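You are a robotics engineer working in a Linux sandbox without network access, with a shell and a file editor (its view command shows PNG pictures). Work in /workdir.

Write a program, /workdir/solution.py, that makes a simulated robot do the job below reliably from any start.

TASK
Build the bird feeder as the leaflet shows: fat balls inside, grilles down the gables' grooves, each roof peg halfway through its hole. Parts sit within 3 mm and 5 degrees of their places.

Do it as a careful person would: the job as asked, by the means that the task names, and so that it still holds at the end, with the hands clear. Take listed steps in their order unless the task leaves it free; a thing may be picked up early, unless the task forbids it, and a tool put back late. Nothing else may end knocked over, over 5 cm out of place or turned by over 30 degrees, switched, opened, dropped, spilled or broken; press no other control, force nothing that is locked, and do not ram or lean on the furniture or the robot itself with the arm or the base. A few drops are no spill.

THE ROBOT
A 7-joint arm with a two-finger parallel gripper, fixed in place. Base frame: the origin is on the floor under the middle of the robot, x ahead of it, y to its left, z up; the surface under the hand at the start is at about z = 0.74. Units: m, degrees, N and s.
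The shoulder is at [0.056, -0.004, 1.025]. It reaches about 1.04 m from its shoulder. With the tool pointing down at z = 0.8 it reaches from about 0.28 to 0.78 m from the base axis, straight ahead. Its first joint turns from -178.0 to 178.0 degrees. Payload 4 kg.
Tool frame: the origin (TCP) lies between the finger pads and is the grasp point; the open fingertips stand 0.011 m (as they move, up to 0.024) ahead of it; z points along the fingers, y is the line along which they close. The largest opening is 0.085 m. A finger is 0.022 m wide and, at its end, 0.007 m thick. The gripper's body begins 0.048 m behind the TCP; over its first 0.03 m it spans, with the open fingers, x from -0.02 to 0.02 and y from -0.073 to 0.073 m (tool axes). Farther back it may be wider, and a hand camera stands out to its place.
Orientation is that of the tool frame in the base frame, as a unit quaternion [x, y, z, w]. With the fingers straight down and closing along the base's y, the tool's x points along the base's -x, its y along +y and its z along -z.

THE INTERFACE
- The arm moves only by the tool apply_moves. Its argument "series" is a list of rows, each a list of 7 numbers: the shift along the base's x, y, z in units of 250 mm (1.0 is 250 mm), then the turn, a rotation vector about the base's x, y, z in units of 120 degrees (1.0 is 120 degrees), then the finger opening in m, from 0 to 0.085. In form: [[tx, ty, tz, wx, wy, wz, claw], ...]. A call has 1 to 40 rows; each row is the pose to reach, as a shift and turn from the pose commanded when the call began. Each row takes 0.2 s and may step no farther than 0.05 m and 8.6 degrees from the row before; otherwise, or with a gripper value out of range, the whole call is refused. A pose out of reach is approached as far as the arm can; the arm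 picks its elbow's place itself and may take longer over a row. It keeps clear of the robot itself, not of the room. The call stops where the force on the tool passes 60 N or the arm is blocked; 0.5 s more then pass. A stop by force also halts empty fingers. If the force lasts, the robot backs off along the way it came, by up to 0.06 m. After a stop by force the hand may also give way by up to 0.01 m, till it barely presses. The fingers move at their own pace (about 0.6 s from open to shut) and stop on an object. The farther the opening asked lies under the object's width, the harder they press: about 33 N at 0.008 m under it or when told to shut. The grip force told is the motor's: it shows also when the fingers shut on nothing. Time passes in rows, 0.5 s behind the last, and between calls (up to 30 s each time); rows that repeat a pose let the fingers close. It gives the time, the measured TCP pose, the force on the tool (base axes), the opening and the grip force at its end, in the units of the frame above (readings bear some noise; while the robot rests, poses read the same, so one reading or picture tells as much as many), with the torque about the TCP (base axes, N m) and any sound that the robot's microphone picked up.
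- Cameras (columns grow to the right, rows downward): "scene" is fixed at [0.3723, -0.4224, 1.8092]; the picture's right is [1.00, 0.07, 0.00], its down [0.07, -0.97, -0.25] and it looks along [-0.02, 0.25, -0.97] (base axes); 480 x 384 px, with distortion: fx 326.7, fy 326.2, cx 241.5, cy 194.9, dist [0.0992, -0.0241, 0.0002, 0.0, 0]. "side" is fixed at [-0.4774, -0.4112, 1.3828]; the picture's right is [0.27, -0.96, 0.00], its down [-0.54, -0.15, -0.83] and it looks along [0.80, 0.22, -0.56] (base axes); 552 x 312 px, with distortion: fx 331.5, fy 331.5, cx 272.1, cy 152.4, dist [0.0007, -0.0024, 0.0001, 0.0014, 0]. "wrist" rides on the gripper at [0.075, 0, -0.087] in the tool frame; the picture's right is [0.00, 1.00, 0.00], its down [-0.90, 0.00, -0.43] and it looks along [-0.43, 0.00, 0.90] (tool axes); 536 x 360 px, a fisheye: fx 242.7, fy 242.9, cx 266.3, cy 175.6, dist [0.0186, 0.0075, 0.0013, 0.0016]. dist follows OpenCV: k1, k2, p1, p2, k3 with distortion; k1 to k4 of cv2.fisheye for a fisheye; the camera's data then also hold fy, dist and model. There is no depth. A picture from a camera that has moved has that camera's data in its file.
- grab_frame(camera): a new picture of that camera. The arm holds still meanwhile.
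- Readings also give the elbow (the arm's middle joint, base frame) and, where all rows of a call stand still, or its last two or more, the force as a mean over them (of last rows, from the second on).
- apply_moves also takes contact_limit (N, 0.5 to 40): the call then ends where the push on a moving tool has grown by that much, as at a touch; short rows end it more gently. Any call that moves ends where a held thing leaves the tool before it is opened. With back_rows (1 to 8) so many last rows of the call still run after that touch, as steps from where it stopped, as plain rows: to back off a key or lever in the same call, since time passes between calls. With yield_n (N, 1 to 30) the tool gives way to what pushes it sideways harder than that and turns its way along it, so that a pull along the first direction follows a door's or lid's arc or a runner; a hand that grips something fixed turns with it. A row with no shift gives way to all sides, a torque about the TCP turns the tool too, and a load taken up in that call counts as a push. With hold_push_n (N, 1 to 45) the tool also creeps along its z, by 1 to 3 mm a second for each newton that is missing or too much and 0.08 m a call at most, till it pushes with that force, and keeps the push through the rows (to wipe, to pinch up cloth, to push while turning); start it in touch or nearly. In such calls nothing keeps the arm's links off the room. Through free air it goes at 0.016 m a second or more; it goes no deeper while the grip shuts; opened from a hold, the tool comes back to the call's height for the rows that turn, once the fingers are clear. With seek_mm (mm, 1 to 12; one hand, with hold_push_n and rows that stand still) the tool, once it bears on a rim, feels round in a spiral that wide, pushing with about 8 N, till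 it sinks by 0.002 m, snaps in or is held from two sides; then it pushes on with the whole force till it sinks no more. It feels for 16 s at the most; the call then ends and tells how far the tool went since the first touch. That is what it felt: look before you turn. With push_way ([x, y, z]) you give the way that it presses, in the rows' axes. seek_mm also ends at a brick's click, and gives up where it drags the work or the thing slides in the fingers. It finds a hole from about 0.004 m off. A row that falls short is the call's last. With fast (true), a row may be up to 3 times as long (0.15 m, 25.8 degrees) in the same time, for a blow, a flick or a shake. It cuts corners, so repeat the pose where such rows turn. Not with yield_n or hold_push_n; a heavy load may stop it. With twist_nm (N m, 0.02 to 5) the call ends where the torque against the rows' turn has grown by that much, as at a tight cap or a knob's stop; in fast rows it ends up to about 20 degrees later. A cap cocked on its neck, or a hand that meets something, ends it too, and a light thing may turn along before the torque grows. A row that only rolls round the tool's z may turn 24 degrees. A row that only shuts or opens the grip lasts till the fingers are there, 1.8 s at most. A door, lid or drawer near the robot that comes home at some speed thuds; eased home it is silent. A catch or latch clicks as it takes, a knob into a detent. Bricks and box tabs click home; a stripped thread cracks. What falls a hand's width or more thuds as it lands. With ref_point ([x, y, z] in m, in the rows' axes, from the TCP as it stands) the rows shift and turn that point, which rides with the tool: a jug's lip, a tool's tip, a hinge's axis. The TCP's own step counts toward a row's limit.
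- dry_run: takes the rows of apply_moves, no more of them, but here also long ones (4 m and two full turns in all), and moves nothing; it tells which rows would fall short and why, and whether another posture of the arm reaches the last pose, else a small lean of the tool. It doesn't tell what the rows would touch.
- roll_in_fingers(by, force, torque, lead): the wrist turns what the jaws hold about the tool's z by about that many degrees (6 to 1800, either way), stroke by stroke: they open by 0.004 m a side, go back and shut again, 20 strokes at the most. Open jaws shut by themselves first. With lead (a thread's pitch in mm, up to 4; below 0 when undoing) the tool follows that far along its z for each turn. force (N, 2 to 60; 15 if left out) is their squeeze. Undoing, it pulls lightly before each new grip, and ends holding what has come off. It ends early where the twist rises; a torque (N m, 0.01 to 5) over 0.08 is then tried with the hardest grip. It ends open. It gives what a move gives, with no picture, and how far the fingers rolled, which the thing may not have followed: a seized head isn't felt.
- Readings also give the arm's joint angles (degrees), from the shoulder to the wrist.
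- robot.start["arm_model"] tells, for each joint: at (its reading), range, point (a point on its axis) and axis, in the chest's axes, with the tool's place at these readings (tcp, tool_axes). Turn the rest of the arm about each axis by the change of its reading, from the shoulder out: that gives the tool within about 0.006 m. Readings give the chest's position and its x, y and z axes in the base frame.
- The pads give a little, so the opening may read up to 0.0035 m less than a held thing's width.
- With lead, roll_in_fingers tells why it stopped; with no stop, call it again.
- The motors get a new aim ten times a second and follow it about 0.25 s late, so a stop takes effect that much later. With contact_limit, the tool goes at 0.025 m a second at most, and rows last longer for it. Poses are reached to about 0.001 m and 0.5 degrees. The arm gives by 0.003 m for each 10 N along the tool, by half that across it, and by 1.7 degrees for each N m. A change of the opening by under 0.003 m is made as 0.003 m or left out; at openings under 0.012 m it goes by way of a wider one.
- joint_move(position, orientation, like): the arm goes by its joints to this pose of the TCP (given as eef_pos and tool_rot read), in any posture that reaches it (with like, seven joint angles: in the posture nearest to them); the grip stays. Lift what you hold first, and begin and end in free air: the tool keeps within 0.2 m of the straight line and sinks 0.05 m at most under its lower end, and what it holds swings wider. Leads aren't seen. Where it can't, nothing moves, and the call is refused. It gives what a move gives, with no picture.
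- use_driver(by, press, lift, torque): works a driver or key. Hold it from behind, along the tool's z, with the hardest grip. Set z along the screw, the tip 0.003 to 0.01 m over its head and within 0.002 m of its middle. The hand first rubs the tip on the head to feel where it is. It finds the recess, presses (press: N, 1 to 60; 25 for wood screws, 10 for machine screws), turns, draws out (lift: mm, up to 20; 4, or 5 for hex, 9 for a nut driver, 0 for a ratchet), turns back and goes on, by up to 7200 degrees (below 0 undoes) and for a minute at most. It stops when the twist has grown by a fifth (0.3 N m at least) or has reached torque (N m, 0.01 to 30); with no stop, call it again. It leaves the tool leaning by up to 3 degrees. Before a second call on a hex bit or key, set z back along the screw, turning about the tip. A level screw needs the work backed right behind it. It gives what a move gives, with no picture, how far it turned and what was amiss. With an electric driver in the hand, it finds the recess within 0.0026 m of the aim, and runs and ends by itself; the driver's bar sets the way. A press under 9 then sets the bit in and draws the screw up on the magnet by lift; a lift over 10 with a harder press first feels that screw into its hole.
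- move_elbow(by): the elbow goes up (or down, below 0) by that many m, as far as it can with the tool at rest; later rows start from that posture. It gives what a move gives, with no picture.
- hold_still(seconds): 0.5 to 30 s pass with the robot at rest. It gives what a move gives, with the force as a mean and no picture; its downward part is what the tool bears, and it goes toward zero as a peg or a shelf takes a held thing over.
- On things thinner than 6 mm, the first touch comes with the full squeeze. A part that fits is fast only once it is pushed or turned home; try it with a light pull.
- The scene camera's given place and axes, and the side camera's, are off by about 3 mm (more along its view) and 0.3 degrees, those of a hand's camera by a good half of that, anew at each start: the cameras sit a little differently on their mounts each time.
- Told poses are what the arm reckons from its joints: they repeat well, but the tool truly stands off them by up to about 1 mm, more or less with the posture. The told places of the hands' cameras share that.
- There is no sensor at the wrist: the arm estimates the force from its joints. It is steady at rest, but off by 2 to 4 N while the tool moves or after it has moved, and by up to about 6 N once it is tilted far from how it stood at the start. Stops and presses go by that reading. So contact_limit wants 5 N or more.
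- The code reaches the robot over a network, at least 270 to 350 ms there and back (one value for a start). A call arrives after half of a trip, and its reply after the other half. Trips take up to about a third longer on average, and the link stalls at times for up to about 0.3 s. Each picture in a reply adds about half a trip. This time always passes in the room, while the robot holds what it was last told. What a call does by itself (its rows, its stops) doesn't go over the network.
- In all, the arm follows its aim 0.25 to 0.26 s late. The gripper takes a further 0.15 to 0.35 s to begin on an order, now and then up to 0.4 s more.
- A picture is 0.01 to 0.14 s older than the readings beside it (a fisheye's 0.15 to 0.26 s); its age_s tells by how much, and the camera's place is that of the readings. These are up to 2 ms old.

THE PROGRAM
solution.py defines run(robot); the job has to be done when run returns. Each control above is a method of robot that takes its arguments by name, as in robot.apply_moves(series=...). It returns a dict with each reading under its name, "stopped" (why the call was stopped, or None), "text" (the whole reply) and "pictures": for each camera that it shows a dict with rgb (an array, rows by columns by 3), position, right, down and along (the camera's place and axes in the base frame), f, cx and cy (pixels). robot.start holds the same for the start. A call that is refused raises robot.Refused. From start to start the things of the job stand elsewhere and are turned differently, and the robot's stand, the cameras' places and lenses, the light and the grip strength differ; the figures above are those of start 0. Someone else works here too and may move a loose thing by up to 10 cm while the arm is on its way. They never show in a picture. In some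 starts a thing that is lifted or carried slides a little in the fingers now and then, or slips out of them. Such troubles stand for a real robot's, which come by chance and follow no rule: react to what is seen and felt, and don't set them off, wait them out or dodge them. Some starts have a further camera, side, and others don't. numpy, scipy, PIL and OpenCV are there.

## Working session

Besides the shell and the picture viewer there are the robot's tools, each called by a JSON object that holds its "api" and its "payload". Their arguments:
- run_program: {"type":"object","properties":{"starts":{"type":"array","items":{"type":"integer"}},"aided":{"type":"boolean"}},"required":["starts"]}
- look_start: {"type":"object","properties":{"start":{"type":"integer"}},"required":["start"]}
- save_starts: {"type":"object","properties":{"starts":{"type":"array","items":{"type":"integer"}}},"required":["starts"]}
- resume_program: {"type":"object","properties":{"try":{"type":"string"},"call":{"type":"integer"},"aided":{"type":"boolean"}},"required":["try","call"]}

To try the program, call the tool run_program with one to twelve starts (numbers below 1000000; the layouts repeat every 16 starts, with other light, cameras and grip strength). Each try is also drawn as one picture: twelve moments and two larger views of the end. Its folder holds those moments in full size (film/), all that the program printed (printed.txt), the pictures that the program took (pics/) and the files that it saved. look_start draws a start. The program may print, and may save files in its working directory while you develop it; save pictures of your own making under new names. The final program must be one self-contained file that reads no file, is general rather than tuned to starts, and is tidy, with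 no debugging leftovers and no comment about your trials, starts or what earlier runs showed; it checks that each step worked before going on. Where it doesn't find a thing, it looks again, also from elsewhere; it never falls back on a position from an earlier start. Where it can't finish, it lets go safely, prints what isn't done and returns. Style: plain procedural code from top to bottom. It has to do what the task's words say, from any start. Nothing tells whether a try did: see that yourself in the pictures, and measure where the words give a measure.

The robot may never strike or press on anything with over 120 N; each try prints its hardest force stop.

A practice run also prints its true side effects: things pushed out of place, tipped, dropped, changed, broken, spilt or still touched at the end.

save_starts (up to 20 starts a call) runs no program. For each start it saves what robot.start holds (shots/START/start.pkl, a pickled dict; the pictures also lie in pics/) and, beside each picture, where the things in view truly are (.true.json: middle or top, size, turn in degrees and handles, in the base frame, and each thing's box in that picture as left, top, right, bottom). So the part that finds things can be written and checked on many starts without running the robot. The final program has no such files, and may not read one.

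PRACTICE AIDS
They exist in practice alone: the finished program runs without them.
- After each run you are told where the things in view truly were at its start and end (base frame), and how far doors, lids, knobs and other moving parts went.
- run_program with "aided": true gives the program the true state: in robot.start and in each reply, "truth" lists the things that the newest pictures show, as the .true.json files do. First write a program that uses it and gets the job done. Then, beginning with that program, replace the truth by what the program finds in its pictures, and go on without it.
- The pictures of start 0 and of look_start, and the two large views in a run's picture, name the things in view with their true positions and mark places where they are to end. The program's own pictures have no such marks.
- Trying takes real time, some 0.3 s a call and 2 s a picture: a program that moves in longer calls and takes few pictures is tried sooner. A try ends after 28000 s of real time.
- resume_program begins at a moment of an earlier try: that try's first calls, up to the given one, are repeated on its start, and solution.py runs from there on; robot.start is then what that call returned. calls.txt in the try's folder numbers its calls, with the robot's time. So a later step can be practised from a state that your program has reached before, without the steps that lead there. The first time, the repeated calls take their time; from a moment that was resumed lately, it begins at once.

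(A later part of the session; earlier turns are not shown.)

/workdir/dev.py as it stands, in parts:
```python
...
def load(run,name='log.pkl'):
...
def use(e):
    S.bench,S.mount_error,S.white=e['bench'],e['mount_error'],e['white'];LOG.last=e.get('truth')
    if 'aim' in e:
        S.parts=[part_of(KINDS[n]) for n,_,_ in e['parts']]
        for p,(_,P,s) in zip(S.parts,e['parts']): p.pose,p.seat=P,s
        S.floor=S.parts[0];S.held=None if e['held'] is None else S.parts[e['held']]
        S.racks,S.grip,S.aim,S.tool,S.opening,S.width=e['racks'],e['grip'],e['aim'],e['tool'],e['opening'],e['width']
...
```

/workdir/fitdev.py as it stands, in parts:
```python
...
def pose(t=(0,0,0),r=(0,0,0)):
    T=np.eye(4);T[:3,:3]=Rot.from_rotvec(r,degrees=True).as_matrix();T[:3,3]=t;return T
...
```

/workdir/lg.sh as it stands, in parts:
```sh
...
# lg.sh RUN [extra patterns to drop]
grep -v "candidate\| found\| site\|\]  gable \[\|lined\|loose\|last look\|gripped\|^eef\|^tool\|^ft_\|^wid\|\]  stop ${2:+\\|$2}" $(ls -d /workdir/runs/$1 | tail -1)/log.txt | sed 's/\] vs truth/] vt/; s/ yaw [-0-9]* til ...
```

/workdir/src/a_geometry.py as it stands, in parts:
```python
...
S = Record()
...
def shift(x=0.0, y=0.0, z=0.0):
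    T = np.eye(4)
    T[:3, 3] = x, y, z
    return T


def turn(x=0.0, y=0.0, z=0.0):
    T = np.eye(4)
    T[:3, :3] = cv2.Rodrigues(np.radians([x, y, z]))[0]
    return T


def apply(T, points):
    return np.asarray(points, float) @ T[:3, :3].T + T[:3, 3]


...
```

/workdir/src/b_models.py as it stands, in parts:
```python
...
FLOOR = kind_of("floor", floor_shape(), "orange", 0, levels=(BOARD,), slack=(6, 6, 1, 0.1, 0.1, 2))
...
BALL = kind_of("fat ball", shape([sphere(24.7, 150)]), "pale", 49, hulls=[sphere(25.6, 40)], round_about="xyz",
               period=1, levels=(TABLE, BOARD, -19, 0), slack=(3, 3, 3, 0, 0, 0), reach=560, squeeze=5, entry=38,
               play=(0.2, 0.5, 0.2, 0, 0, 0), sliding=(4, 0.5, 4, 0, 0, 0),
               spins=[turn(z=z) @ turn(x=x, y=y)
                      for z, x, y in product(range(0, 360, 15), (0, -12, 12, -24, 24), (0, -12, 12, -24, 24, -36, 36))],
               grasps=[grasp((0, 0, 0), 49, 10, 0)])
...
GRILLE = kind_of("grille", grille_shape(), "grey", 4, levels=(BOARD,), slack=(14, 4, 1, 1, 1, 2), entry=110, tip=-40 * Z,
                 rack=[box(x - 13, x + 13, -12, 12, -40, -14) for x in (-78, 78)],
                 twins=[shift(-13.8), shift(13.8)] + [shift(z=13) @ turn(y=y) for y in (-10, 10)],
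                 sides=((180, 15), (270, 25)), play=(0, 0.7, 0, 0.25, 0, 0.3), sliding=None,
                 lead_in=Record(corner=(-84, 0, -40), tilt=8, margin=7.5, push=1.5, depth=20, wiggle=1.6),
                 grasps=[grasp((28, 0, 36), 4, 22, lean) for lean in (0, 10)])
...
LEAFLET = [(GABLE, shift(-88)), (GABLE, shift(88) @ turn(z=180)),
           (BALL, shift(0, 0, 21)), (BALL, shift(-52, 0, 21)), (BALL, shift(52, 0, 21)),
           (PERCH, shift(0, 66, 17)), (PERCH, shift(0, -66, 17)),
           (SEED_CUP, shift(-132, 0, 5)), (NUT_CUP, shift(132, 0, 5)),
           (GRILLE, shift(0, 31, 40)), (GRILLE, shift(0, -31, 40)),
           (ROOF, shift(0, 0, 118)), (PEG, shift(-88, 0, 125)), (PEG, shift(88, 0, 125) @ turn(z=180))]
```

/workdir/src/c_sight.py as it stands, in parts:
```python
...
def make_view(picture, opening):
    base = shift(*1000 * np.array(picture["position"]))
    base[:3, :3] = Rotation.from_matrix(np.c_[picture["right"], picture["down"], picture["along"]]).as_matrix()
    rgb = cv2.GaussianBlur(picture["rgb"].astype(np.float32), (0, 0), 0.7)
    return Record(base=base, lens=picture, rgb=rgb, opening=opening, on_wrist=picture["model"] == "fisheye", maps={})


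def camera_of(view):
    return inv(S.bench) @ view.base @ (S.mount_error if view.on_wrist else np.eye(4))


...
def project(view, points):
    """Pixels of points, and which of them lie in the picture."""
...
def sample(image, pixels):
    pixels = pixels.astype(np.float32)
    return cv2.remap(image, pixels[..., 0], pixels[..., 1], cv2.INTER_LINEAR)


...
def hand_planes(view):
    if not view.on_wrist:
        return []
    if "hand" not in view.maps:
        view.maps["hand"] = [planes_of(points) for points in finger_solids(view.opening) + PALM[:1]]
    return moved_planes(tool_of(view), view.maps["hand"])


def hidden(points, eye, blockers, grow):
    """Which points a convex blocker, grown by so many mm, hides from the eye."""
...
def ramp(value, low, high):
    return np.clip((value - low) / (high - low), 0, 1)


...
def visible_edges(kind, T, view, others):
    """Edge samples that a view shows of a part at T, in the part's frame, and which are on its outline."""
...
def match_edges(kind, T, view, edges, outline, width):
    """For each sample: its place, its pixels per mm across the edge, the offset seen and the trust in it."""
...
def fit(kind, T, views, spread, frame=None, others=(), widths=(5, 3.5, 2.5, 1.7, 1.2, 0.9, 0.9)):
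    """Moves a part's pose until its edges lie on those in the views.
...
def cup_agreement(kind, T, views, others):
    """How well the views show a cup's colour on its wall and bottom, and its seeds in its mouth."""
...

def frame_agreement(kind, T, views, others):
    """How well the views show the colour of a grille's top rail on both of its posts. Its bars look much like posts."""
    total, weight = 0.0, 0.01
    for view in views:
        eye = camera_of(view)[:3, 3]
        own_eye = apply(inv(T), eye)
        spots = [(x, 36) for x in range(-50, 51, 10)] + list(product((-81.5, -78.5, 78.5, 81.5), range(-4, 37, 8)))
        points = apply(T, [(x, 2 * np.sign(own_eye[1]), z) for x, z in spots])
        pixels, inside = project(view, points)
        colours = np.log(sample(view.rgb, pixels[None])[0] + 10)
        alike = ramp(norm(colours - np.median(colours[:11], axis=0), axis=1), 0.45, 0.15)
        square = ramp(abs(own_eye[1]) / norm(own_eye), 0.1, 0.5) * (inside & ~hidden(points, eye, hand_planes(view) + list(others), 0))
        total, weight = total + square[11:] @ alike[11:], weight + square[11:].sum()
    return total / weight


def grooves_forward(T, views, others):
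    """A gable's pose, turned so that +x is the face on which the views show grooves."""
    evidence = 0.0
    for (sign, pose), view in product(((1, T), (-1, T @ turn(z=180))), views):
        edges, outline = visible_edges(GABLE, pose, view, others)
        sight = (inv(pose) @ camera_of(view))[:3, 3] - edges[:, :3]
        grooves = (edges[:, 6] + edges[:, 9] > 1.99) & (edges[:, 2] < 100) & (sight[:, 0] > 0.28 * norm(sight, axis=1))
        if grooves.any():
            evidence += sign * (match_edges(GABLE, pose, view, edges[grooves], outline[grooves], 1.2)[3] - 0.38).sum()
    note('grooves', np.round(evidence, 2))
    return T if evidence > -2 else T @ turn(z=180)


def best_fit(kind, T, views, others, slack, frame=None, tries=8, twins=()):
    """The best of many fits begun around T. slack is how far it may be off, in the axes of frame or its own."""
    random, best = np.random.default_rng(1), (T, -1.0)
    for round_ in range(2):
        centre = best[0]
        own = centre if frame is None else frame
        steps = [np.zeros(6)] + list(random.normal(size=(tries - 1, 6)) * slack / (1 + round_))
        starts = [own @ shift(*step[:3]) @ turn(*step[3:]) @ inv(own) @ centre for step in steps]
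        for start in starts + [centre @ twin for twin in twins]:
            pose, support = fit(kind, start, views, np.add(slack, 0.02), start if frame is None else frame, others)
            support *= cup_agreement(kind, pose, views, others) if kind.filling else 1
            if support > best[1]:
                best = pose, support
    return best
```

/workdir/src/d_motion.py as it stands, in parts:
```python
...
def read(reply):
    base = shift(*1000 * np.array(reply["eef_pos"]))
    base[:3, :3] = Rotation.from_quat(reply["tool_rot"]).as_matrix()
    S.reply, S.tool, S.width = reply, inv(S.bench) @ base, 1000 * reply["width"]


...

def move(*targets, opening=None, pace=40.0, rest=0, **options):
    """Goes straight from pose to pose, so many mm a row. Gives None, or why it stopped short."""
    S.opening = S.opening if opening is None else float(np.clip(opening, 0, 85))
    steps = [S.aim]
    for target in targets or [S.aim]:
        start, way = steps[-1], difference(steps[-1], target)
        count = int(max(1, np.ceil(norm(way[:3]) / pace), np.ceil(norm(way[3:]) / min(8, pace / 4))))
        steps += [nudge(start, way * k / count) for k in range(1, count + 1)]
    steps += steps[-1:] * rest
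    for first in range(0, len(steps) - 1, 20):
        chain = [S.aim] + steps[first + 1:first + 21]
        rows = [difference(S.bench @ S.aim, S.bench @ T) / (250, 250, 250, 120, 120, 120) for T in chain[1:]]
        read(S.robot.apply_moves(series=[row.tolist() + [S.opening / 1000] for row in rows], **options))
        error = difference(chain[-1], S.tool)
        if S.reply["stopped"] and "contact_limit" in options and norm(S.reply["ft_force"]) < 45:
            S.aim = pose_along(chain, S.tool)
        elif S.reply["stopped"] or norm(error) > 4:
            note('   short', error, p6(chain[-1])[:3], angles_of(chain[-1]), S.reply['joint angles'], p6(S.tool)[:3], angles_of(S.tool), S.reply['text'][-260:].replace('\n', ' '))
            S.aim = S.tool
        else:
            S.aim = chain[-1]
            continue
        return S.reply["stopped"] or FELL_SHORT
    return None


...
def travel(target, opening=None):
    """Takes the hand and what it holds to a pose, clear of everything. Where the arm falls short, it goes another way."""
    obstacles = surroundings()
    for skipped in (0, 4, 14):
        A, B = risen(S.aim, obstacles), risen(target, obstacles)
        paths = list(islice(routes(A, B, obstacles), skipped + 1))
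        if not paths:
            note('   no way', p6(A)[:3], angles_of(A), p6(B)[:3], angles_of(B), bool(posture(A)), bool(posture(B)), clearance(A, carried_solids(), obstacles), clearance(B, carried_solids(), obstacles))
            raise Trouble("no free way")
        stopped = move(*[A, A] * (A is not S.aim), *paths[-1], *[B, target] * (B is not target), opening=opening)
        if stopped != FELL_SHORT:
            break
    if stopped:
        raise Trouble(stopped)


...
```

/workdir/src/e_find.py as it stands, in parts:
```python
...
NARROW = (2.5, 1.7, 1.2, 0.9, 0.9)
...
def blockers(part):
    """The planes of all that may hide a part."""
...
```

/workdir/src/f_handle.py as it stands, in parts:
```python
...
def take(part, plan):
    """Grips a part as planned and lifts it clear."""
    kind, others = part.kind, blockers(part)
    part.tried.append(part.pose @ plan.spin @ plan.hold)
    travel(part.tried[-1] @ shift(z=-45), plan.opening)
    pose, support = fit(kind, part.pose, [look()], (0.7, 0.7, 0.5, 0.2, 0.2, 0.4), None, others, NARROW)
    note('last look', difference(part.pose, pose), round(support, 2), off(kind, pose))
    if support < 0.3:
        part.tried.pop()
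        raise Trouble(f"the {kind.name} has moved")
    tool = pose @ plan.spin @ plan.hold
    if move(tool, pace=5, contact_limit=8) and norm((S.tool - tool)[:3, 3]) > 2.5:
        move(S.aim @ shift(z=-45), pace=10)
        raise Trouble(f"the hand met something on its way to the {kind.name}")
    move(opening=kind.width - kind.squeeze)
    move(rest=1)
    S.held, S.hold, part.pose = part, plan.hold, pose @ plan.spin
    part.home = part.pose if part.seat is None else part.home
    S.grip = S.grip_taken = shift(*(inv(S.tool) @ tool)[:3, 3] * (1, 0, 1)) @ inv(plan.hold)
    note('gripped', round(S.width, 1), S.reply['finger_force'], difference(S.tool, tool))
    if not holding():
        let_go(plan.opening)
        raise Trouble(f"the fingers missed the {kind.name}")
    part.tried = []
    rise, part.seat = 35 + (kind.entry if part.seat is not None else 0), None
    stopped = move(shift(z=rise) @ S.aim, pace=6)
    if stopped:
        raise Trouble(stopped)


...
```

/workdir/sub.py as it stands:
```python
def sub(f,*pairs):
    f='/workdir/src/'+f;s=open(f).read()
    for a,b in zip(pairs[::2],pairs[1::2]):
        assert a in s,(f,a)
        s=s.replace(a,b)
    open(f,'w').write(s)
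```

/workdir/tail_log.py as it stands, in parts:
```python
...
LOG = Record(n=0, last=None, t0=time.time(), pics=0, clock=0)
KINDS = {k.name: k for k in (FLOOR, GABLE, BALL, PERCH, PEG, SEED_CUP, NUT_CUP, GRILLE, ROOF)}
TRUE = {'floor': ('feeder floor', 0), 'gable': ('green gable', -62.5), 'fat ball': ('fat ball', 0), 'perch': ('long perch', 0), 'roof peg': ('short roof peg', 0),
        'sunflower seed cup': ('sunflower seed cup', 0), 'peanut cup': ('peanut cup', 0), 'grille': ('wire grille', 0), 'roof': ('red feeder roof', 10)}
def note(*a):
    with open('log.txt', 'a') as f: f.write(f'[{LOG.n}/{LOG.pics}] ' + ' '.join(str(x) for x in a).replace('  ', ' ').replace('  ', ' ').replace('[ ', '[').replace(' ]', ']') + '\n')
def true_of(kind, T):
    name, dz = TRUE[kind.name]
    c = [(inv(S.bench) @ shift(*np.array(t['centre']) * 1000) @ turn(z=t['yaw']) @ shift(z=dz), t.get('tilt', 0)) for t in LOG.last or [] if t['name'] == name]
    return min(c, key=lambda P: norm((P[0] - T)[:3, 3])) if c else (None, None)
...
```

View /workdir/v/o.png

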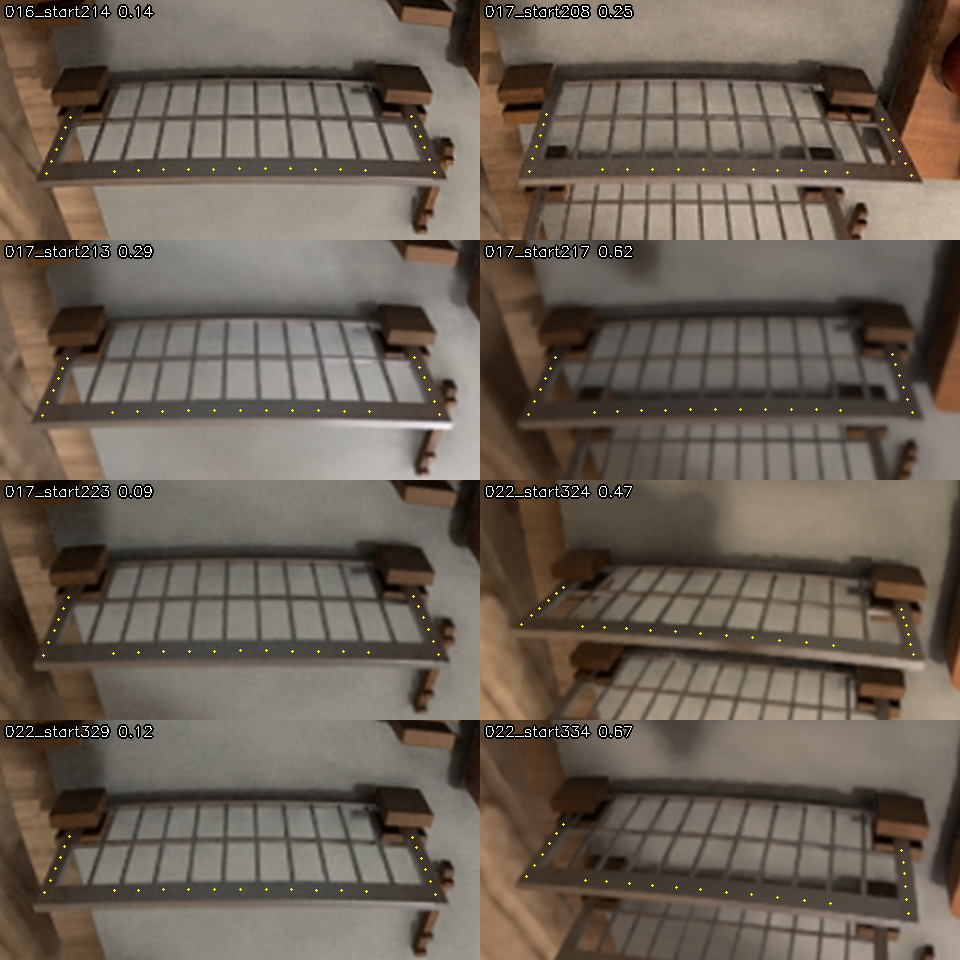

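```bash
cd /workdir && cat > t_g3.py <<'EOF'
from dev import *
D=pickle.load(open('grille_set2.pkl','rb'))
def V(e):
    p=dict(e['pic']);p['rgb']=cv2.imdecode(p['rgb'],1);return make_view(p,e['width'])
def v1(T,views,others):
    t=[]
    for view in views:
        e,o=visible_edges(GRILLE,T,view,others);k=abs(e[:,5])>.9
        if k.any(): t+=list(match_edges(GRILLE,T,view,e[k],o[k],0.9)[3])
    return np.sum(t)/(len(t)+5)
def v3(T,views,others,sq=False):
    sc=[]
    for view in views:
        eye=camera_of(view)[:3,3];own=apply(inv(T),eye)
        xs=np.arange(-92,92.1,2.0)
        y,z=(2*np.sign(own[1]),36) if abs(own[1])/norm(own)>0.25 else (0,40)
        pts=apply(T,np.c_[xs,0*xs+y,0*xs+z]);px,ins=project(view,pts)
        ok=ins&~hidden(pts,eye,hand_planes(view)+list(others),0)
        c=np.log(sample(view.rgb,px[None])[0]+10)
        j=norm(c[2:]-c[:-2],axis=1)*ok[2:]*ok[:-2];x=xs[1:-1]
        j=j/(j+0.1)
        sc.append(j[x==-84][0]+j[x==84][0]-j[(x>-81)&(x<-66)].max()-j[(x<81)&(x>66)].max())
    return 0.5+np.mean(sc)/2
def v4(T,views,others):
    tot,w=0,.01
    for view in views:
        eye=camera_of(view)[:3,3];own=apply(inv(T),eye)
        if abs(own[1])/norm(own)<0.25: continue
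        for s,z in product((-1,1),range(-6,31,4)):
            pts=apply(T,[(s*x,2*np.sign(own[1]),z) for x in (71,78.5,81.5,89)]);px,ins=project(view,pts)
            if not (ins&~hidden(pts,eye,hand_planes(view)+list(others),0)).all(): continue
            c=np.log(sample(view.rgb,px[None])[0]+10);d=norm(np.diff(c,axis=0),axis=1);d=d/(d+.15)
            tot+=(d[0]+d[2])/2-d[1];w+=1
    return 0.5+tot/w
R=[]
for d,a,b in D:
    use(b);views=[V(a),V(b)]
    part=min([p for p in S.parts if p.kind is GRILLE and p.seat is None and p.pose is not None],key=lambda p:abs(p.pose[1,3]))
    P=true_of(GRILLE,part.pose)[0]; others=blockers(part)
    P,s=fit(GRILLE,P,views,(1,1,1,.1,.1,1),None,others,NARROW)
    row=[]
    for dx in (-14,-7,0,7,14):
        Q,s=fit(GRILLE,shift(dx)@P,views,(1.5,1.5,1,.1,.1,1),None,others,NARROW)
        row.append((s,v1(Q,views,others),v3(Q,views,others),v4(Q,views,others)))
    R.append(row)
R=np.array(R);np.set_printoptions(precision=2)
for k,name in enumerate(('support','v1','v3','v4')):
    m=R[:,2,k]/np.delete(R[:,:,k],2,1).max(1);print(name,'true',np.percentile(R[:,2,k],[0,10,50]),'ratio',np.sort(m)[:8],np.median(m))
EOF
python t_g3.py
```

```text
support true [0.55 0.57 0.64] ratio [1.02 1.03 1.03 1.03 1.04 1.04 1.04 1.04] 1.0669940235935693
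v1 true [0.41 0.5  0.57] ratio [0.88 0.94 0.95 0.99 1.02 1.03 1.04 1.04] 1.1714525793011064
v3 true [0.66 0.71 0.81] ratio [1.3  1.3  1.4  1.42 1.45 1.5  1.56 1.59] 1.9084946872078665
v4 true [0.77 0.83 0.91] ratio [0.91 0.92 0.94 0.95 0.97 0.97 0.97 0.98] 1.0641854079458963
```

```bash
cd /workdir && python - <<'EOF'
from sub import sub
import re
s=open('src/c_sight.py').read()
a=s.index('def frame_agreement'); b=s.index('def grooves_forward')
s=s[:a]+'''def rail_agreement(T, views, others):
    """How clearly the views show a grille's top rail to end at both its ends and not before: its bars look like posts."""
    xs, scores = np.arange(-86, 87, 2), []
    for view in views:
        eye = camera_of(view)[:3, 3]
        side = apply(inv(T), eye)[1] / norm(eye - T[:3, 3])
        points = apply(T, xs[:, None] * X + ((0, 2 * np.sign(side), 36) if abs(side) > 0.25 else (0, 0, 40)))
        pixels, shown = project(view, points)
        shown &= ~hidden(points, eye, hand_planes(view) + list(others), 0)
        colours = np.log(sample(view.rgb, pixels[None])[0] + 10)
        jump = norm(colours[2:] - colours[:-2], axis=1) * shown[2:] * shown[:-2]
        jump = jump / (jump + 0.1)
        scores.append(jump[0] + jump[-1] - jump[2:9].max() - jump[-9:-2].max())
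    return ramp(np.mean(scores), -1, 0.4)


'''+s[b:]
open('src/c_sight.py','w').write(s)
sub('c_sight.py','''            support *= cup_agreement(kind, pose, views, others) if kind.filling else 1
''','''            support *= cup_agreement(kind, pose, views, others) if kind.filling else 1
            support *= rail_agreement(pose, views, others) if kind is GRILLE else 1
''')
sub('d_motion.py','''def move(*targets, opening=None, pace=40.0, rest=0, **options):
    """Goes straight from pose to pose, so many mm a row. Gives None, or why it stopped short."""''',
'''def move(*targets, opening=None, pace=40.0, rest=0, give=8.0, **options):
    """Goes straight from pose to pose, so many mm a row. Gives None, or why it stopped short.

    S.aim follows the commanded pose; give is how far the arm may be pressed off it."""''',
'''or norm(error) > 4:''','''or norm(error) > 8:''',
'''            S.aim = chain[-1]
            continue''','''            if norm(error) > min(give, 4): note('   off aim', error, give)
            S.aim = chain[-1] if norm(error) < give else S.tool
            continue''',
'''(B is not target), opening=opening)''','''(B is not target), opening=opening, give=2.0)''')
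EOF
for s in 320 333 332; do echo == $s; awk '/===== sunflower/{f=1} /===== peanut/{f=0} f' runs/022_start$s/log.txt | grep -v " site\|\]  gable \[\|lined\| grip \[" | cut -c1-150; grep "found sunflower" runs/022_start$s/log.txt | head -1; done
```

```text
== 320
[241/69] ===== sunflower seed cup [-132. 0. 5.] call 241 real 838 cpu 108 clock 491.9
[245/71]  loose [127.12 148.16 24.62 60.5 3.91 59.06] 0.05 plain 0.06
[245/71] located sunflower seed cup [127.42 148.49 20.48 85.07 24. 22.89] 0.06 0.05 vs truth [491. 119.2 29.5] yaw -24 tilt 0
[245/71] TROUBLE the sunflower seed cup isn't where it was
[252/74]  candidate sunflower seed cup [166.16 -271.04 -21.2 22.63 33.89 -109.04] 0.58 0.54 0.0
[252/74]  candidate sunflower seed cup [-374.06 26.61 -15.62 -10.99 -0.58 168.62] 0.54 0.67 0.0
[252/74]  candidate sunflower seed cup [-351.85 34.4 -3.64 -10.78 -3.22 165.67] 0.53 0.61 0.0
[252/74]  candidate sunflower seed cup [-316.14 45.93 22.61 -79.31 65.21 73.8] 0.52 0.61 0.0
[252/74]  candidate sunflower seed cup [160.95 -249.96 -6.25 24.26 34.55 -105.04] 0.51 0.5 0.0
[252/74]  candidate sunflower seed cup [153.34 -223.79 13.95 30.81 1.73 -6.23] 0.51 0.4 0.0
[252/74]  candidate sunflower seed cup [-399.42 18.7 -28.63 0.87 -5.22 -0.19] 0.41 0.71 0.0
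[252/74] found sunflower seed cup [-374.06 26.61 -15.62 -0.32 -7.42 0.02] vs truth [-10.5 -2.7 -6.6] yaw -54 tilt 0
[257/76]  loose [-363.07 29.1 -9.09 -2.13 0.36 -2.1] 0.6 plain 0.65
[257/76] located sunflower seed cup [-362.89 29.64 -8.88 -0.  0.  -0.08] 0.65 0.72 vs truth [0.7 0.4 0.1] yaw -54 tilt 0
[257/76] plan 31.5 [216. 25. 0.] 56
[259/77] last look [-1.39 -1. -0.51 -0.03 0.08 0.01] 0.67 vs truth [-0.7 -0.6 -0.4] yaw -54 tilt 0
[262/77] gripped 40.0 42.8 [-0.04 0.22 0.43 -0.14 -0. 0.21]
[276/80] put 0 -4.22 [-0.08 -0.35 -4.23] [0.11 0.12 -0.12] [1.0, 0.6, -0.1] False False
[284/82]  loose [-131.58 0.35 4.84 0.09 0.64 0.05] 0.69 plain 0.68
[284/82] located sunflower seed cup [-131.42 0.38 4.95 0.07 -0.04 0.18] 0.68 0.66 vs truth [0.8 0.3 -0.1] yaw 174 tilt 0
[284/82] FITTED sunflower seed cup 0.8 0.0 TRUE [-132.2 0.1 5.] yaw -174 tilt 0 floor [0. 0.1 0.]
[27/13] found sunflower seed cup [124.14 142.9 23.32 125.47 -0.37 -0.72] vs truth [487.7 113.6 32.3] yaw -55 tilt 0
== 333
[247/69] ===== sunflower seed cup [-132. 0. 5.] call 247 real 822 cpu 106 clock 504.3
[251/71]  loose [-347.47 -210.39 -11.83 -1.96 0.99 -0.47] 0.42 plain 0.41
[251/71] located sunflower seed cup [-346.56 -209.95 -10.53 -0.  0.  -0.] 0.41 0.02 vs truth [-36. -52.6 -1.5] yaw 98 tilt 0
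[251/71] TROUBLE the sunflower seed cup isn't where it was
[258/74]  candidate sunflower seed cup [-310.27 -156.15 -11.12 0.9  4.82 -139.2] 0.45 0.74 0.0
[258/74]  candidate sunflower seed cup [-334.59 -149.91 -16.7 20.36 72.18 6.76] 0.21 0.06 0.0
[258/74]  candidate sunflower seed cup [-310.06 -156.35 -9.62 1.53 4.31 -137.4] 0.21 0.73 0.0
[258/74]  candidate sunflower seed cup [-312.11 -159.97 -6.75 3.62 17.81 118.43] 0.2 0.57 0.0
[258/74]  candidate sunflower seed cup [-290.15 -138.54 0.35 -68.5 53.53 -4.86] 0.19 0.02 0.0
[258/74]  candidate sunflower seed cup [-319.25 -151.6 -13.15 20.14 31.96 6.93] 0.19 0.38 0.0
[258/74] found sunflower seed cup [-310.27 -156.15 -11.12 3.73 0.64 0.02] vs truth [0.3 1.2 -2.1] yaw 98 tilt 0
[262/76]  loose [-309.78 -156.92 -9.24 0.17 -0.31 0.26] 0.74 plain 0.74
[262/76] located sunflower seed cup [-309.84 -156.96 -9.23 0.  -0.  0.06] 0.74 0.75 vs truth [0.7 0.4 -0.2] yaw 98 tilt 0
[262/76] plan 33.9 [444. 25. -0.] 56
[265/77] last look [-0.33 1.53 -0.86 0.06 0.06 0.] 0.74 vs truth [0.4 1.9 -1.1] yaw 98 tilt 0
[268/77] gripped 39.9 33.3 [-0.34 -0.02 -0.06 -0.04 0.19 -0.24]
[278/80] put 0 -3.74 [0.01 0.05 -3.74] [0.05 0.01 0.1] [2.0, 1.6, -0.9] False False
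[286/82]  loose [-131.24 1.29 4.45 -0.15 0.22 0.14] 0.77 plain 0.77
[286/82] located sunflower seed cup [-131.17 1.34 4.44 0.15 -0.03 0.03] 0.77 0.68 vs truth [0.5 -0.3 -0.6] yaw -165 tilt 0
[286/82] FITTED sunflower seed cup 1.0 0.0 TRUE [-131.6 1.7 5.] yaw 165 tilt 0 floor [0.6 0.9 0.]
[27/13] found sunflower seed cup [-348.18 -211.14 -11.22 0.36 -3.54 -0.01] vs truth [-1.5 -0.8 -2.2] yaw 94 tilt 0
== 332
[244/71] ===== sunflower seed cup [-132. 0. 5.] call 244 real 838 cpu 110 clock 493.4
[248/73]  loose [-345.33 -143.4 -9.59 -0.18 0.38 0.28] 0.74 plain 0.74
[248/73] located sunflower seed cup [-345.26 -143.33 -9.52 -0.  0.  -0.07] 0.74 0.73 vs truth [0. 1. -0.5] yaw 20 tilt 0
[248/73] plan 34.1 [456. 25. 0.] 56
[248/73]  no way [-361.2 -142.78 71.59] [180. 15. -0.] [-342.72 -167.5 51.6] [456. 25. 0.] True True 27.143284022248466 19.37698657726071
[248/73] TROUBLE no free way
[253/75]  loose [-345.51 -143.5 -9.72 0.18 0.26 0.33] 0.73 plain 0.73
[253/75] located sunflower seed cup [-345.45 -143.52 -9.67 0.  0.  -0.02] 0.73 0.72 vs truth [-0.1 0.8 -0.7] yaw 20 tilt 0
[253/75] plan 48.1 [264. 25. -0.] 56
[255/76] last look [0. 0. 0. 0. 0. 0.] 0.0 vs truth [-0.1 0.8 -0.7] yaw 20 tilt 0
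[255/76] TROUBLE the sunflower seed cup has moved
[260/78]  loose [-345.67 -143.04 -9.39 0.59 2.4  0.38] 0.72 plain 0.71
[260/78] located sunflower seed cup [-345.27 -143.08 -9.35 0.  0.01 0.03] 0.71 0.75 vs truth [0. 1.2 -0.4] yaw 20 tilt 0
[260/78] plan 58.2 [468. 25.01 0.01] 56
[264/79] last look [-1.26 0.87 -0.7 0.09 0.08 0.03] 0.71 vs truth [-1.2 2.1 -1.1] yaw 20 tilt 0
[267/79] gripped 39.5 16.6 [0.77 0.39 0.57 0.14 0.05 0.21]
[276/81]  stop stopped in row 4: the of 4 limit 6 [-0.9, -0.7, -1.2] [0.36, 0.23, 0.2]
[276/81] put 0 2.9 [0.02 -0.57 2.89] [0.03 0.14 -0.13] [-0.9, -0.7, -1.2] True False
[284/83]  loose [-134.23 0.27 4.81 0.99 -0.47 0.01] 0.78 plain 0.77
[284/83] located sunflower seed cup [-134.33 0.07 4.75 0.18 -0.08 0.03] 0.77 0.73 vs truth [0.3 1.1 -0.3] yaw 136 tilt 0
[284/83] FITTED sunflower seed cup 1.1 0.0 TRUE [-134.7 -1.1 5.] yaw -136 tilt 0 floor [-1.7 -0.3 0.]
[27/13] found sunflower seed cup [-347.06 -142.78 -10.88 1.12 0.81 0.01] vs truth [-1.8 1.5 -1.9] yaw 20 tilt 0
```

```bash
cd /workdir && python - <<'EOF'
from sub import sub
sub('f_handle.py','''    if support < 0.3:
        part.tried.pop()''','''    if 0 < support < 0.3:
        part.tried.pop()''')
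EOF
cat > final_err.py <<'EOF'
"""true end errors against the floor, from the truth of the last pictures of aided runs"""
exec(open('dev.py').read())
for d in sorted(glob.glob(f'/workdir/runs/{sys.argv[1]}')):
    E=[]
    with open(d+'/log.pkl','rb') as f:
        while True:
            try: E.append(pickle.load(f))
            except EOFError: break
    S.bench=E[-1]['bench'];out=[]
    def last(kind,T):
        for e in E[:-12:-1]:
            LOG.last=e['truth'];P,t=true_of(kind,T)
            if P is not None and norm((P-T)[:3,3])<15: return P,t
        return None,None
    F=last(FLOOR,np.eye(4))[0];F=F if F[0,0]>0 else F@turn(z=180)
    for kind,seat in LEAFLET:
        P,t=last(kind,F@seat)
        out.append('--' if P is None else '%.1f'%norm((P-F@seat)[:3,3])+('/%d'%t if t>1 and kind is not BALL else ''))
    print(d[-8:],'floor',F[:2,3].round(1),' '.join(out))
EOF
python final_err.py '022*'; grep -h "FITTED" runs/022*/log.txt | awk '{for(i=3;i<=NF;i++) if ($i ~ /^[0-9.]+$/) {k=$(i-1); d=$i+0; break}; if (d>m[k]) m[k]=d; if (d>2) n[k]++} END{for(k in m) print k,m[k],n[k]}'; grep -h "LAST" runs/022*/log.txt | grep -v perch | awk '{gsub(/[][]/," "); for(i=3;i<=NF;i++) if ($i ~ /^-?[0-9.]+$/) {print $(i-1), sqrt($i^2+$(i+1)^2+$(i+2)^2), $(i+6); break}}' | sort -k2 -n | tail -4; grep -h "LAST perch" runs/022*/log.txt | cut -c1-80 | head -5
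```

```text
start320 floor [0.  0.1] 1.2 0.9 0.0 0.3 0.3 0.7 0.7 0.7 0.5 1.4 1.4 0.0 1.0 1.5
start322 floor [-0.6 -1.8] 1.1 1.1 0.0 0.0 0.0 1.4 1.4 1.0 1.0 1.0 1.0 1.0 2.2 1.4
start323 floor [ 3.7 -1.2] 0.9 0.9 0.0 0.3 0.3 0.7 0.7 0.9 1.4 1.4 1.4 0.0 1.5 1.0
start324 floor [0.2 2.1] 0.9 1.9 1.0 0.8 0.3 0.7 1.4 0.7 0.7 0.9 1.1 2.0 1.3 1.3
start326 floor [1.5 0.4] 0.9 1.5 1.0 0.8 0.8 0.7 1.4 0.9 0.5 1.9 1.4 0.0 2.2 1.3
start327 floor [2.2 2. ] 0.9 0.9 0.0 0.3 0.8 1.7 1.5 0.9 0.5 0.9 -- -- -- --
start329 floor [0.7 0.4] 1.5 0.5 0.0 0.0 0.0 1.0 1.0 1.0 1.0 2.0 2.0 0.0 2.4 1.0
start331 floor [2.1 0.5] 1.1 1.1 0.0 0.0 0.0 1.4 1.0 1.0 1.4 2.0 2.0 1.0 1.0 2.4/23
start332 floor [-2.4  0.4] 0.9 0.9 1.0 0.8 0.8 0.7 0.5 0.9 0.7 1.4 1.4 0.0 1.6 1.5
start333 floor [0.6 0.9] 1.2 0.9 0.0 0.8 0.3 0.7 0.5 0.7 0.7 0.9 1.1 0.0 2.0 2.2
start334 floor [ 1.6 -0.2] 0.9 0.9 0.0 0.3 0.8 0.9 1.4 0.9 0.5 0.9 1.1 1.0 1.3 1.3
start335 floor [ 0.1 -2.2] 0.9 0.6 1.0 0.8 0.8 0.7 0.7 1.5 1.5 1.4 1.4 1.0 1.0 2.0
gable 1.2 
ball 1.1 
grille 3.2 8
perch 2.6 1
cup 1.4 
peg 3.1 11
roof 1.4 
peg 2.36383 0.54
peg 2.42611 0.45
peg 2.53699 0.51
peg 2.68896 0.58
[523/142] LAST perch [0. 0. 0. 0. 0. 0.] 0.0 TRUE [0.4 65.9 17.] yaw 0 tilt 0 fl
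[523/142] LAST perch [0. 0. 0. 0. 0. 0.] 0.0 TRUE [1.1 -65.7 17.] yaw 0 tilt 0 f
[666/162] LAST perch [0. 0. 0. 0. 0. 0.] 0.0 TRUE [-1.3 65.2 17.] yaw -0 tilt 0 
[666/162] LAST perch [0. 0. 0. 0. 0. 0.] 0.0 TRUE [-1.8 -66.8 17.] yaw -0 tilt 0
[487/133] LAST perch [0. 0. 0. 0. 0. 0.] 0.0 TRUE [2.8 64.6 17.] yaw 0 tilt 0 fl
```

```bash
cd /workdir && for d in runs/022*; do echo $d | cut -c15-; grep -h "FITTED roof peg\|pushed\|located roof peg \[-\?[89]" $d/log.txt | sed 's/ yaw [-0-9]* tilt/ t/g; s/roof peg//' | cut -c1-120; done | head -75; grep -h "FITTED grille" runs/022*/log.txt | cut -c1-110
```

```text
320
[473/128] pushed [-0.31 0.51 -0.13 -0.01 -0.14 0.02] [1.9, -1.6, -1.7] False
[478/130] located  [-85.31 -0.4 124.43 0.08 0.07 0.61] 0.6 0.52 vs truth [0.9 -0. 0.4] t 0
[478/130] FITTED  1.8 0.2 TRUE [-86.2 -0.4 124.] t 0 floor [0. 0.1 0.]
[510/136] pushed [-0.77 0.3 -0.2 0.01 0.01 -0.16] [-0.6, -1.3, -2.7] False
[515/138] located  [89.86 0.66 123.42 0.23 0.12 -179.81] 0.59 0.49 vs truth [0.7 0.1 -0.6] t 0
[515/138] FITTED  1.5 0.2 TRUE [89.1 0.6 124.] t 0 floor [0. 0.1 0.]
322
[613/148] pushed [0.98 0.96 -0.05 0.3 0.08 -0.12] [1.4, -0.3, 0.1] False
[618/150] located  [-90.03 -1.28 122.12 0.06 0. -0.22] 0.69 0.61 vs truth [-0.5 0.2 -1.9] t 0
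[618/150] FITTED  2.2 0.2 TRUE [-89.6 -1.5 124.] t 0 floor [-0.6 -1.8 0.]
[653/156] pushed [0.91 1.3 -0.24 -0.09 -0.16 -0.38] [1.8, -1.8, -0.7] False
[658/158] located  [85.78 -1.75 122.93 -0.01 -0.12 179.6] 0.67 0.73 vs truth [-0.7 0.4 -1.1] t 0
[658/158] FITTED  2.5 0.2 TRUE [86.4 -2.1 124.] t 0 floor [-0.6 -1.8 0.]
323
[404/115] located  [81.2 -141.64 -9.9 -0.  -0.  0.13] 0.65 0.65 vs truth [-0.8 -0.7 -0.9] t 0
[434/119] pushed [0.45 0.25 0.08 0.07 -0.06 -0.13] [0.2, 2.1, -1.2] False
[439/121] located  [-86.28 -2.49 122.83 0.07 -0.06 0.12] 0.63 0.7 vs truth [-0.9 -1. -1.2] t 0
[439/121] FITTED  2.0 0.0 TRUE [-85.4 -1.5 124.] t 0 floor [3.7 -1.2 0.]
[443/123] located  [81.76 -186.51 -9.79 -0.  -0. -179.87] 0.64 0.63 vs truth [-0.4 -0.3 -0.8] t 0
[474/127] pushed [0.05 0.88 0.26 0.02 -0.09 -0.02] [-2.3, -0.4, 0.8] False
[479/129] located  [90.55 -1.54 123.05 -0.02 0.09 -179.94] 0.61 0.61 vs truth [-0.8 -0.6 -0.9] t 0
[479/129] FITTED  1.7 0.2 TRUE [91.4 -0.9 124.] t 0 floor [3.7 -1.2 0.]
324
[452/118] pushed [-0.23 0.55 0.02 -0.2 0.04 -0.08] [0.7, 1.2, -0.9] False
[457/120] located  [-87.89 0.08 122.8 0.17 0.01 0.27] 0.69 0.76 vs truth [-1.2 -0.9 -1.2] t 0
[457/120] FITTED  1.6 0.0 TRUE [-86.7 1. 124.] t 0 floor [0.2 2.1 0.]
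[488/126] pushed [-0.44 0.22 0.01 0.06 0.03 0.18] [-0.3, -0.3, 1.0] False
[493/128] located  [87.08 1.09 123.12 0.03 0.27 -179.74] 0.64 0.64 vs truth [-1.6 -0.7 -0.9] t 0
[493/128] FITTED  1.7 0.2 TRUE [88.6 1.8 124.] t 0 floor [0.2 2.1 0.]
326
[480/118] pushed [0.62 0.65 0.06 -0.02 0.04 -0.21] [-0.7, 1.7, 0.9] False
[485/120] located  [-88.22 -0.18 123.27 0.08 -0.01 -0.14] 0.61 0.63 vs truth [-0.6 -0.7 -0.7] t 0
[485/120] FITTED  2.3 0.1 TRUE [-87.6 0.5 124.] t 0 floor [1.5 0.4 0.]
[518/126] pushed [-0.22 0.6 0.03 0.08 0.14 0.1] [-1.6, -0.8, 0.1] False
[523/128] located  [89.21 -1.2 123.15 0.21 -0.13 179.84] 0.61 0.64 vs truth [-0.6 -0.7 -0.8] t 0
[523/128] FITTED  2.0 0.1 TRUE [89.9 -0.5 124.] t 0 floor [1.5 0.4 0.]
327
329
[434/117] pushed [0.86 0.81 -0.06 -0.25 0.02 -0.17] [-1.5, 1.4, -0.7] False
[439/119] located  [-88.24 -1.33 122.83 0.07 0.02 0.48] 0.64 0.69 vs truth [-0.9 -0.4 -1.2] t 0
[439/119] FITTED  2.3 0.2 TRUE [-87.3 -0.9 124.] t 0 floor [0.7 0.4 0.]
[471/125] pushed [0.51 0.29 0.21 0.14 0.15 -0.22] [-1.6, -1.1, -0.1] False
[476/127] located  [87.81 0.1 123.21 -0.09 0.1 -179.6] 0.67 0.64 vs truth [-0.9 -0.6 -0.8] t 0
[476/127] FITTED  1.5 0.1 TRUE [88.7 0.7 124.] t 0 floor [0.7 0.4 0.]
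331
[508/135] pushed [0.01 -0.45 -0.23 0.14 -0.98 0.14] [-1.1, -0.4, 0.4] False
[513/137] located  [-85.17 -0.61 123.65 -0.02 0.15 -0.37] 0.67 0.72 vs truth [-0.3 -1.2 -0.3] t 0
[513/137] FITTED  1.5 0.5 TRUE [-84.9 0.6 124.] t 0 floor [2.1 0.5 0.]
[560/146] pushed [0.13 -0.02 -0. 0.23 -1.19 -0.21] [-1.5, -0.5, 0.6] False
[565/148] located  [86.75 0.35 124.26 0.48 -0.03 -179.95] 0.62 0.62 vs truth [-1.4 -1.1 0.3] t 23
[565/148] FITTED  2.5 0.3 TRUE [88.1 1.5 124.] t 23 floor [2.1 0.5 0.]
[586/158] located  [87.02 0.05 123.56 -0.08 0.03 179.61] 0.63 0.63 vs truth [-1.1 -1.4 -0.4] t 23
[586/158] FITTED  2.5 0.5 TRUE [88.1 1.5 124.] t 23 floor [2.1 0.5 0.]
332
[475/125] pushed [0.59 -0.1 0.21 0.14 0.22 -0.41] [1.0, 1.2, -0.5] False
[480/127] located  [-89.19 -0.21 122.15 0.16 -0.04 0.74] 0.65 0.55 vs truth [0.2 0.6 -1.8] t 0
[480/127] FITTED  2.0 0.4 TRUE [-89.4 -0.8 124.] t 0 floor [-2.4 0.4 0.]
[515/133] pushed [0.15 -0.59 0.26 0.05 -0.04 -0.3] [0.7, -0.5, 2.4] False
[520/135] located  [86.85 0.82 122.6  0.14 0.25 -179.78] 0.66 0.61 vs truth [0.2 -0. -1.4] t 0
[520/135] FITTED  1.7 0.0 TRUE [86.7 0.9 124.] t 0 floor [-2.4 0.4 0.]
333
[447/122] pushed [-1.01 0.07 -0.08 -0.11 0.03 -0.06] [2.5, 0.3, -0.8] False
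[452/124] located  [-84.73 0.78 123.34 0.15 0.05 0.29] 0.65 0.58 vs truth [0.9 -0.2 -0.7] t 0
[452/124] FITTED  2.4 0.2 TRUE [-85.7 1. 124.] t 0 floor [0.6 0.9 0.]
[483/130] pushed [-0.8 0.64 -0.55 0.05 0.03 -0.06] [2.3, 1.0, -0.8] False
[488/132] located  [90.11 0.19 123.2  0.02 0.25 -179.94] 0.67 0.71 vs truth [-0.3 -0. -0.8] t 0
[488/132] FITTED  1.4 0.1 TRUE [90.4 0.2 124.] t 0 floor [0.6 0.9 0.]
[509/142] located  [-85.01 0.81 123.2 0.15 -0.04 -0.47] 0.68 0.56 vs truth [0.7 -0.2 -0.8] t 0
[509/142] FITTED  3.1 0.6 TRUE [-85.7 1. 124.] t 0 floor [0.6 0.9 0.]
[514/142] pushed [-0.17 0.38 0.12 0. -0.2 -0.06] [1.6, 3.1, -0.2] False
[519/144] located  [-85.34 0.92 124.1 0.15 -0.14 -0.62] 0.61 0.68 vs truth [0.3 -0. 0.1] t 0
[519/144] FITTED  2.9 0.6 TRUE [-85.7 1. 124.] t 0 floor [0.6 0.9 0.]
[524/144] pushed [-0.81 0.5 0.17 -0.04 0.3 -0.18] [1.3, 1.8, -0.9] False
[529/146] located  [-85.51 0.71 123.45 0.15 -0.15 -0.09] 0.65 0.58 vs truth [0.2 -0.3 -0.5] t 0
[347/99] FITTED grille 1.5 0.0 TRUE [0.6 31.9 40.] yaw 0 tilt 0 floor [0. 0.1 0.]
[379/108] FITTED grille 1.6 0.0 TRUE [0.9 -30.3 40.] yaw 0 tilt 0 floor [0. 0.1 0.]
[508/125] FITTED grille 2.3 0.2 TRUE [-1.5 29.2 40.] yaw -0 tilt 0 floor [-0.6 -1.8 0.]
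[543/134] FITTED grille 2.5 0.2 TRUE [-1.7 -32.8 40.] yaw -0 tilt 0 floor [-0.6 -1.8 0.]
[328/94] FITTED grille 2.4 0.3 TRUE [2.2 29.9 40.] yaw 0 tilt 0 floor [3.7 -1.2 0.]
[365/103] FITTED grille 3.2 0.0 TRUE [2.4 -32.3 40.] yaw -180 tilt 0 floor [3.7 -1.2 0.]
[369/105] FITTED grille 0.5 0.1 TRUE [2.4 -32.3 40.] yaw -180 tilt 0 floor [3.7 -1.2 0.]
[356/95] FITTED grille 1.5 0.2 TRUE [0.8 32.5 40.] yaw 0 tilt 0 floor [0.2 2.1 0.]
[391/104] FITTED grille 0.8 0.8 TRUE [1.1 -29.7 40.] yaw -1 tilt 0 floor [0.2 2.1 0.]
[380/95] FITTED grille 1.0 0.1 TRUE [2.9 30.1 40.] yaw -0 tilt 0 floor [1.5 0.4 0.]
[416/104] FITTED grille 2.4 0.4 TRUE [0. -30.7 40.] yaw 180 tilt 0 floor [1.5 0.4 0.]
[364/97] FITTED grille 2.1 0.1 TRUE [1.7 32.4 40.] yaw -0 tilt 0 floor [2.2 2. 0.]
[341/94] FITTED grille 1.7 0.0 TRUE [0.6 32.4 40.] yaw -180 tilt 0 floor [0.7 0.4 0.]
[373/103] FITTED grille 1.1 0.3 TRUE [0.8 -30.6 40.] yaw 0 tilt 0 floor [0.7 0.4 0.]
[392/108] FITTED grille 1.2 0.0 TRUE [1.1 31.5 40.] yaw -0 tilt 0 floor [2.1 0.5 0.]
[424/117] FITTED grille 2.0 0.1 TRUE [2.1 -29.5 40.] yaw -0 tilt 0 floor [2.1 0.5 0.]
[350/100] FITTED grille 2.0 0.1 TRUE [-2.6 31.5 40.] yaw 0 tilt 0 floor [-1.7 -0.3 0.]
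[383/109] FITTED grille 1.1 0.0 TRUE [-0.9 -30.7 40.] yaw -180 tilt 0 floor [-2.4 0.4 0.]
[346/99] FITTED grille 1.1 0.4 TRUE [2. 32.1 40.] yaw -0 tilt 0 floor [0.6 0.9 0.]
[381/108] FITTED grille 2.4 0.2 TRUE [-0.1 -29.5 40.] yaw -0 tilt 0 floor [0.6 0.9 0.]
[340/94] FITTED grille 1.3 0.3 TRUE [1.6 30.9 40.] yaw 0 tilt 0 floor [1.6 -0.2 0.]
[371/103] FITTED grille 2.4 0.4 TRUE [0.2 -31.3 40.] yaw 0 tilt 0 floor [1.6 -0.2 0.]
[390/106] FITTED grille 1.4 1.8 TRUE [1.4 28.9 40.] yaw -180 tilt 0 floor [0.1 -2.2 0.]
[426/115] FITTED grille 1.2 0.1 TRUE [-1.3 -33.3 40.] yaw -180 tilt 0 floor [0.1 -2.2 0.]
```

```bash
cd /workdir && cat > t_sup.py <<'EOF'
import glob,re,collections,numpy as np,sys
R=collections.defaultdict(list)
for f in glob.glob(f'runs/{sys.argv[1]}/log.txt'):
    L=open(f).read().split('\n')
    for i,l in enumerate(L):
        m=re.match(r'\[\d+/\d+\] located (.*?) \[(.*?)\] ([\d.]+) ([\d.]+)',l)
        if m:
            seated=any('FITTED' in x for x in L[i+1:i+6] if x.split(']')[0]==l.split(']')[0])
            if 'TROUBLE' not in L[i+1] or "isn't where" not in L[i+1]: R[m.group(1),seated].append((float(m.group(3)),float(m.group(4))))
        m=re.match(r'\[\d+/\d+\] last look \[(.*?)\] ([\d.]+)',l)
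        if m: R['last look',0].append((float(m.group(2)),np.linalg.norm(np.array(m.group(1).split(),float)[:3])))
for k,v in sorted(R.items()): v=np.array(v);print(k,len(v),np.sort(v[:,0])[:4],np.median(v[:,0]),np.sort(v[:,1])[:4] if k[0]!='last look' else np.sort(v[:,1])[-5:].round(1))
EOF
python t_sup.py '022*'; grep -h "\] grip \[" runs/022*/log.txt | awk -F'] ' '{split($3,a," "); print a[1]}' | sort -n | head -8 | tr '\n' ' '; grep -h "splay" runs/022*/log.txt | awk '{print $3}' | sort -n | tr '\n' ' '
```

```text
('fat ball', False) 36 [0.49 0.5  0.5  0.52] 0.69 [0.43 0.53 0.56 0.57]
('fat ball', True) 36 [0.5  0.5  0.5  0.52] 0.67 [0.5  0.52 0.53 0.54]
('gable', False) 25 [0.5  0.5  0.51 0.51] 0.56 [0.44 0.45 0.47 0.47]
('gable', True) 24 [0.46 0.46 0.47 0.47] 0.555 [0.34 0.34 0.35 0.35]
('grille', False) 31 [0.38 0.39 0.41 0.42] 0.63 [0.35 0.35 0.37 0.38]
('grille', True) 24 [0.58 0.58 0.6  0.6 ] 0.64 [0.51 0.52 0.53 0.53]
('last look', 0) 174 [0.   0.37 0.42 0.42] 0.68 [1.4 1.5 1.7 1.8 1.8]
('peanut cup', False) 12 [0.67 0.67 0.67 0.7 ] 0.72 [0.65 0.65 0.66 0.71]
('peanut cup', True) 12 [0.68 0.7  0.71 0.71] 0.75 [0.7  0.71 0.72 0.72]
('perch', False) 24 [0.7  0.71 0.72 0.72] 0.74 [0.68 0.7  0.71 0.72]
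('perch', True) 46 [0.54 0.63 0.66 0.67] 0.805 [0.53 0.61 0.62 0.62]
('roof', False) 11 [0.67 0.68 0.7  0.71] 0.71 [0.64 0.65 0.7  0.7 ]
('roof', True) 11 [0.56 0.57 0.58 0.59] 0.59 [0.56 0.58 0.58 0.58]
('roof peg', False) 22 [0.43 0.5  0.54 0.56] 0.62 [0.48 0.53 0.55 0.57]
('roof peg', True) 27 [0.59 0.6  0.61 0.61] 0.65 [0.49 0.52 0.55 0.56]
('sunflower seed cup', False) 14 [0.6  0.65 0.65 0.66] 0.715 [0.67 0.67 0.69 0.7 ]
('sunflower seed cup', True) 12 [0.67 0.68 0.68 0.68] 0.71 [0.59 0.61 0.62 0.64]
0.2 0.24 0.24 0.27 0.28 0.32 0.32 0.33 -0.3 0.1 0.1 0.1 0.2 0.3 0.4 0.4 0.5 0.5 0.5 0.5 0.6 0.6 0.6 0.7 0.7 0.7 0.8 0.8 0.8 0.9 1.5 
```

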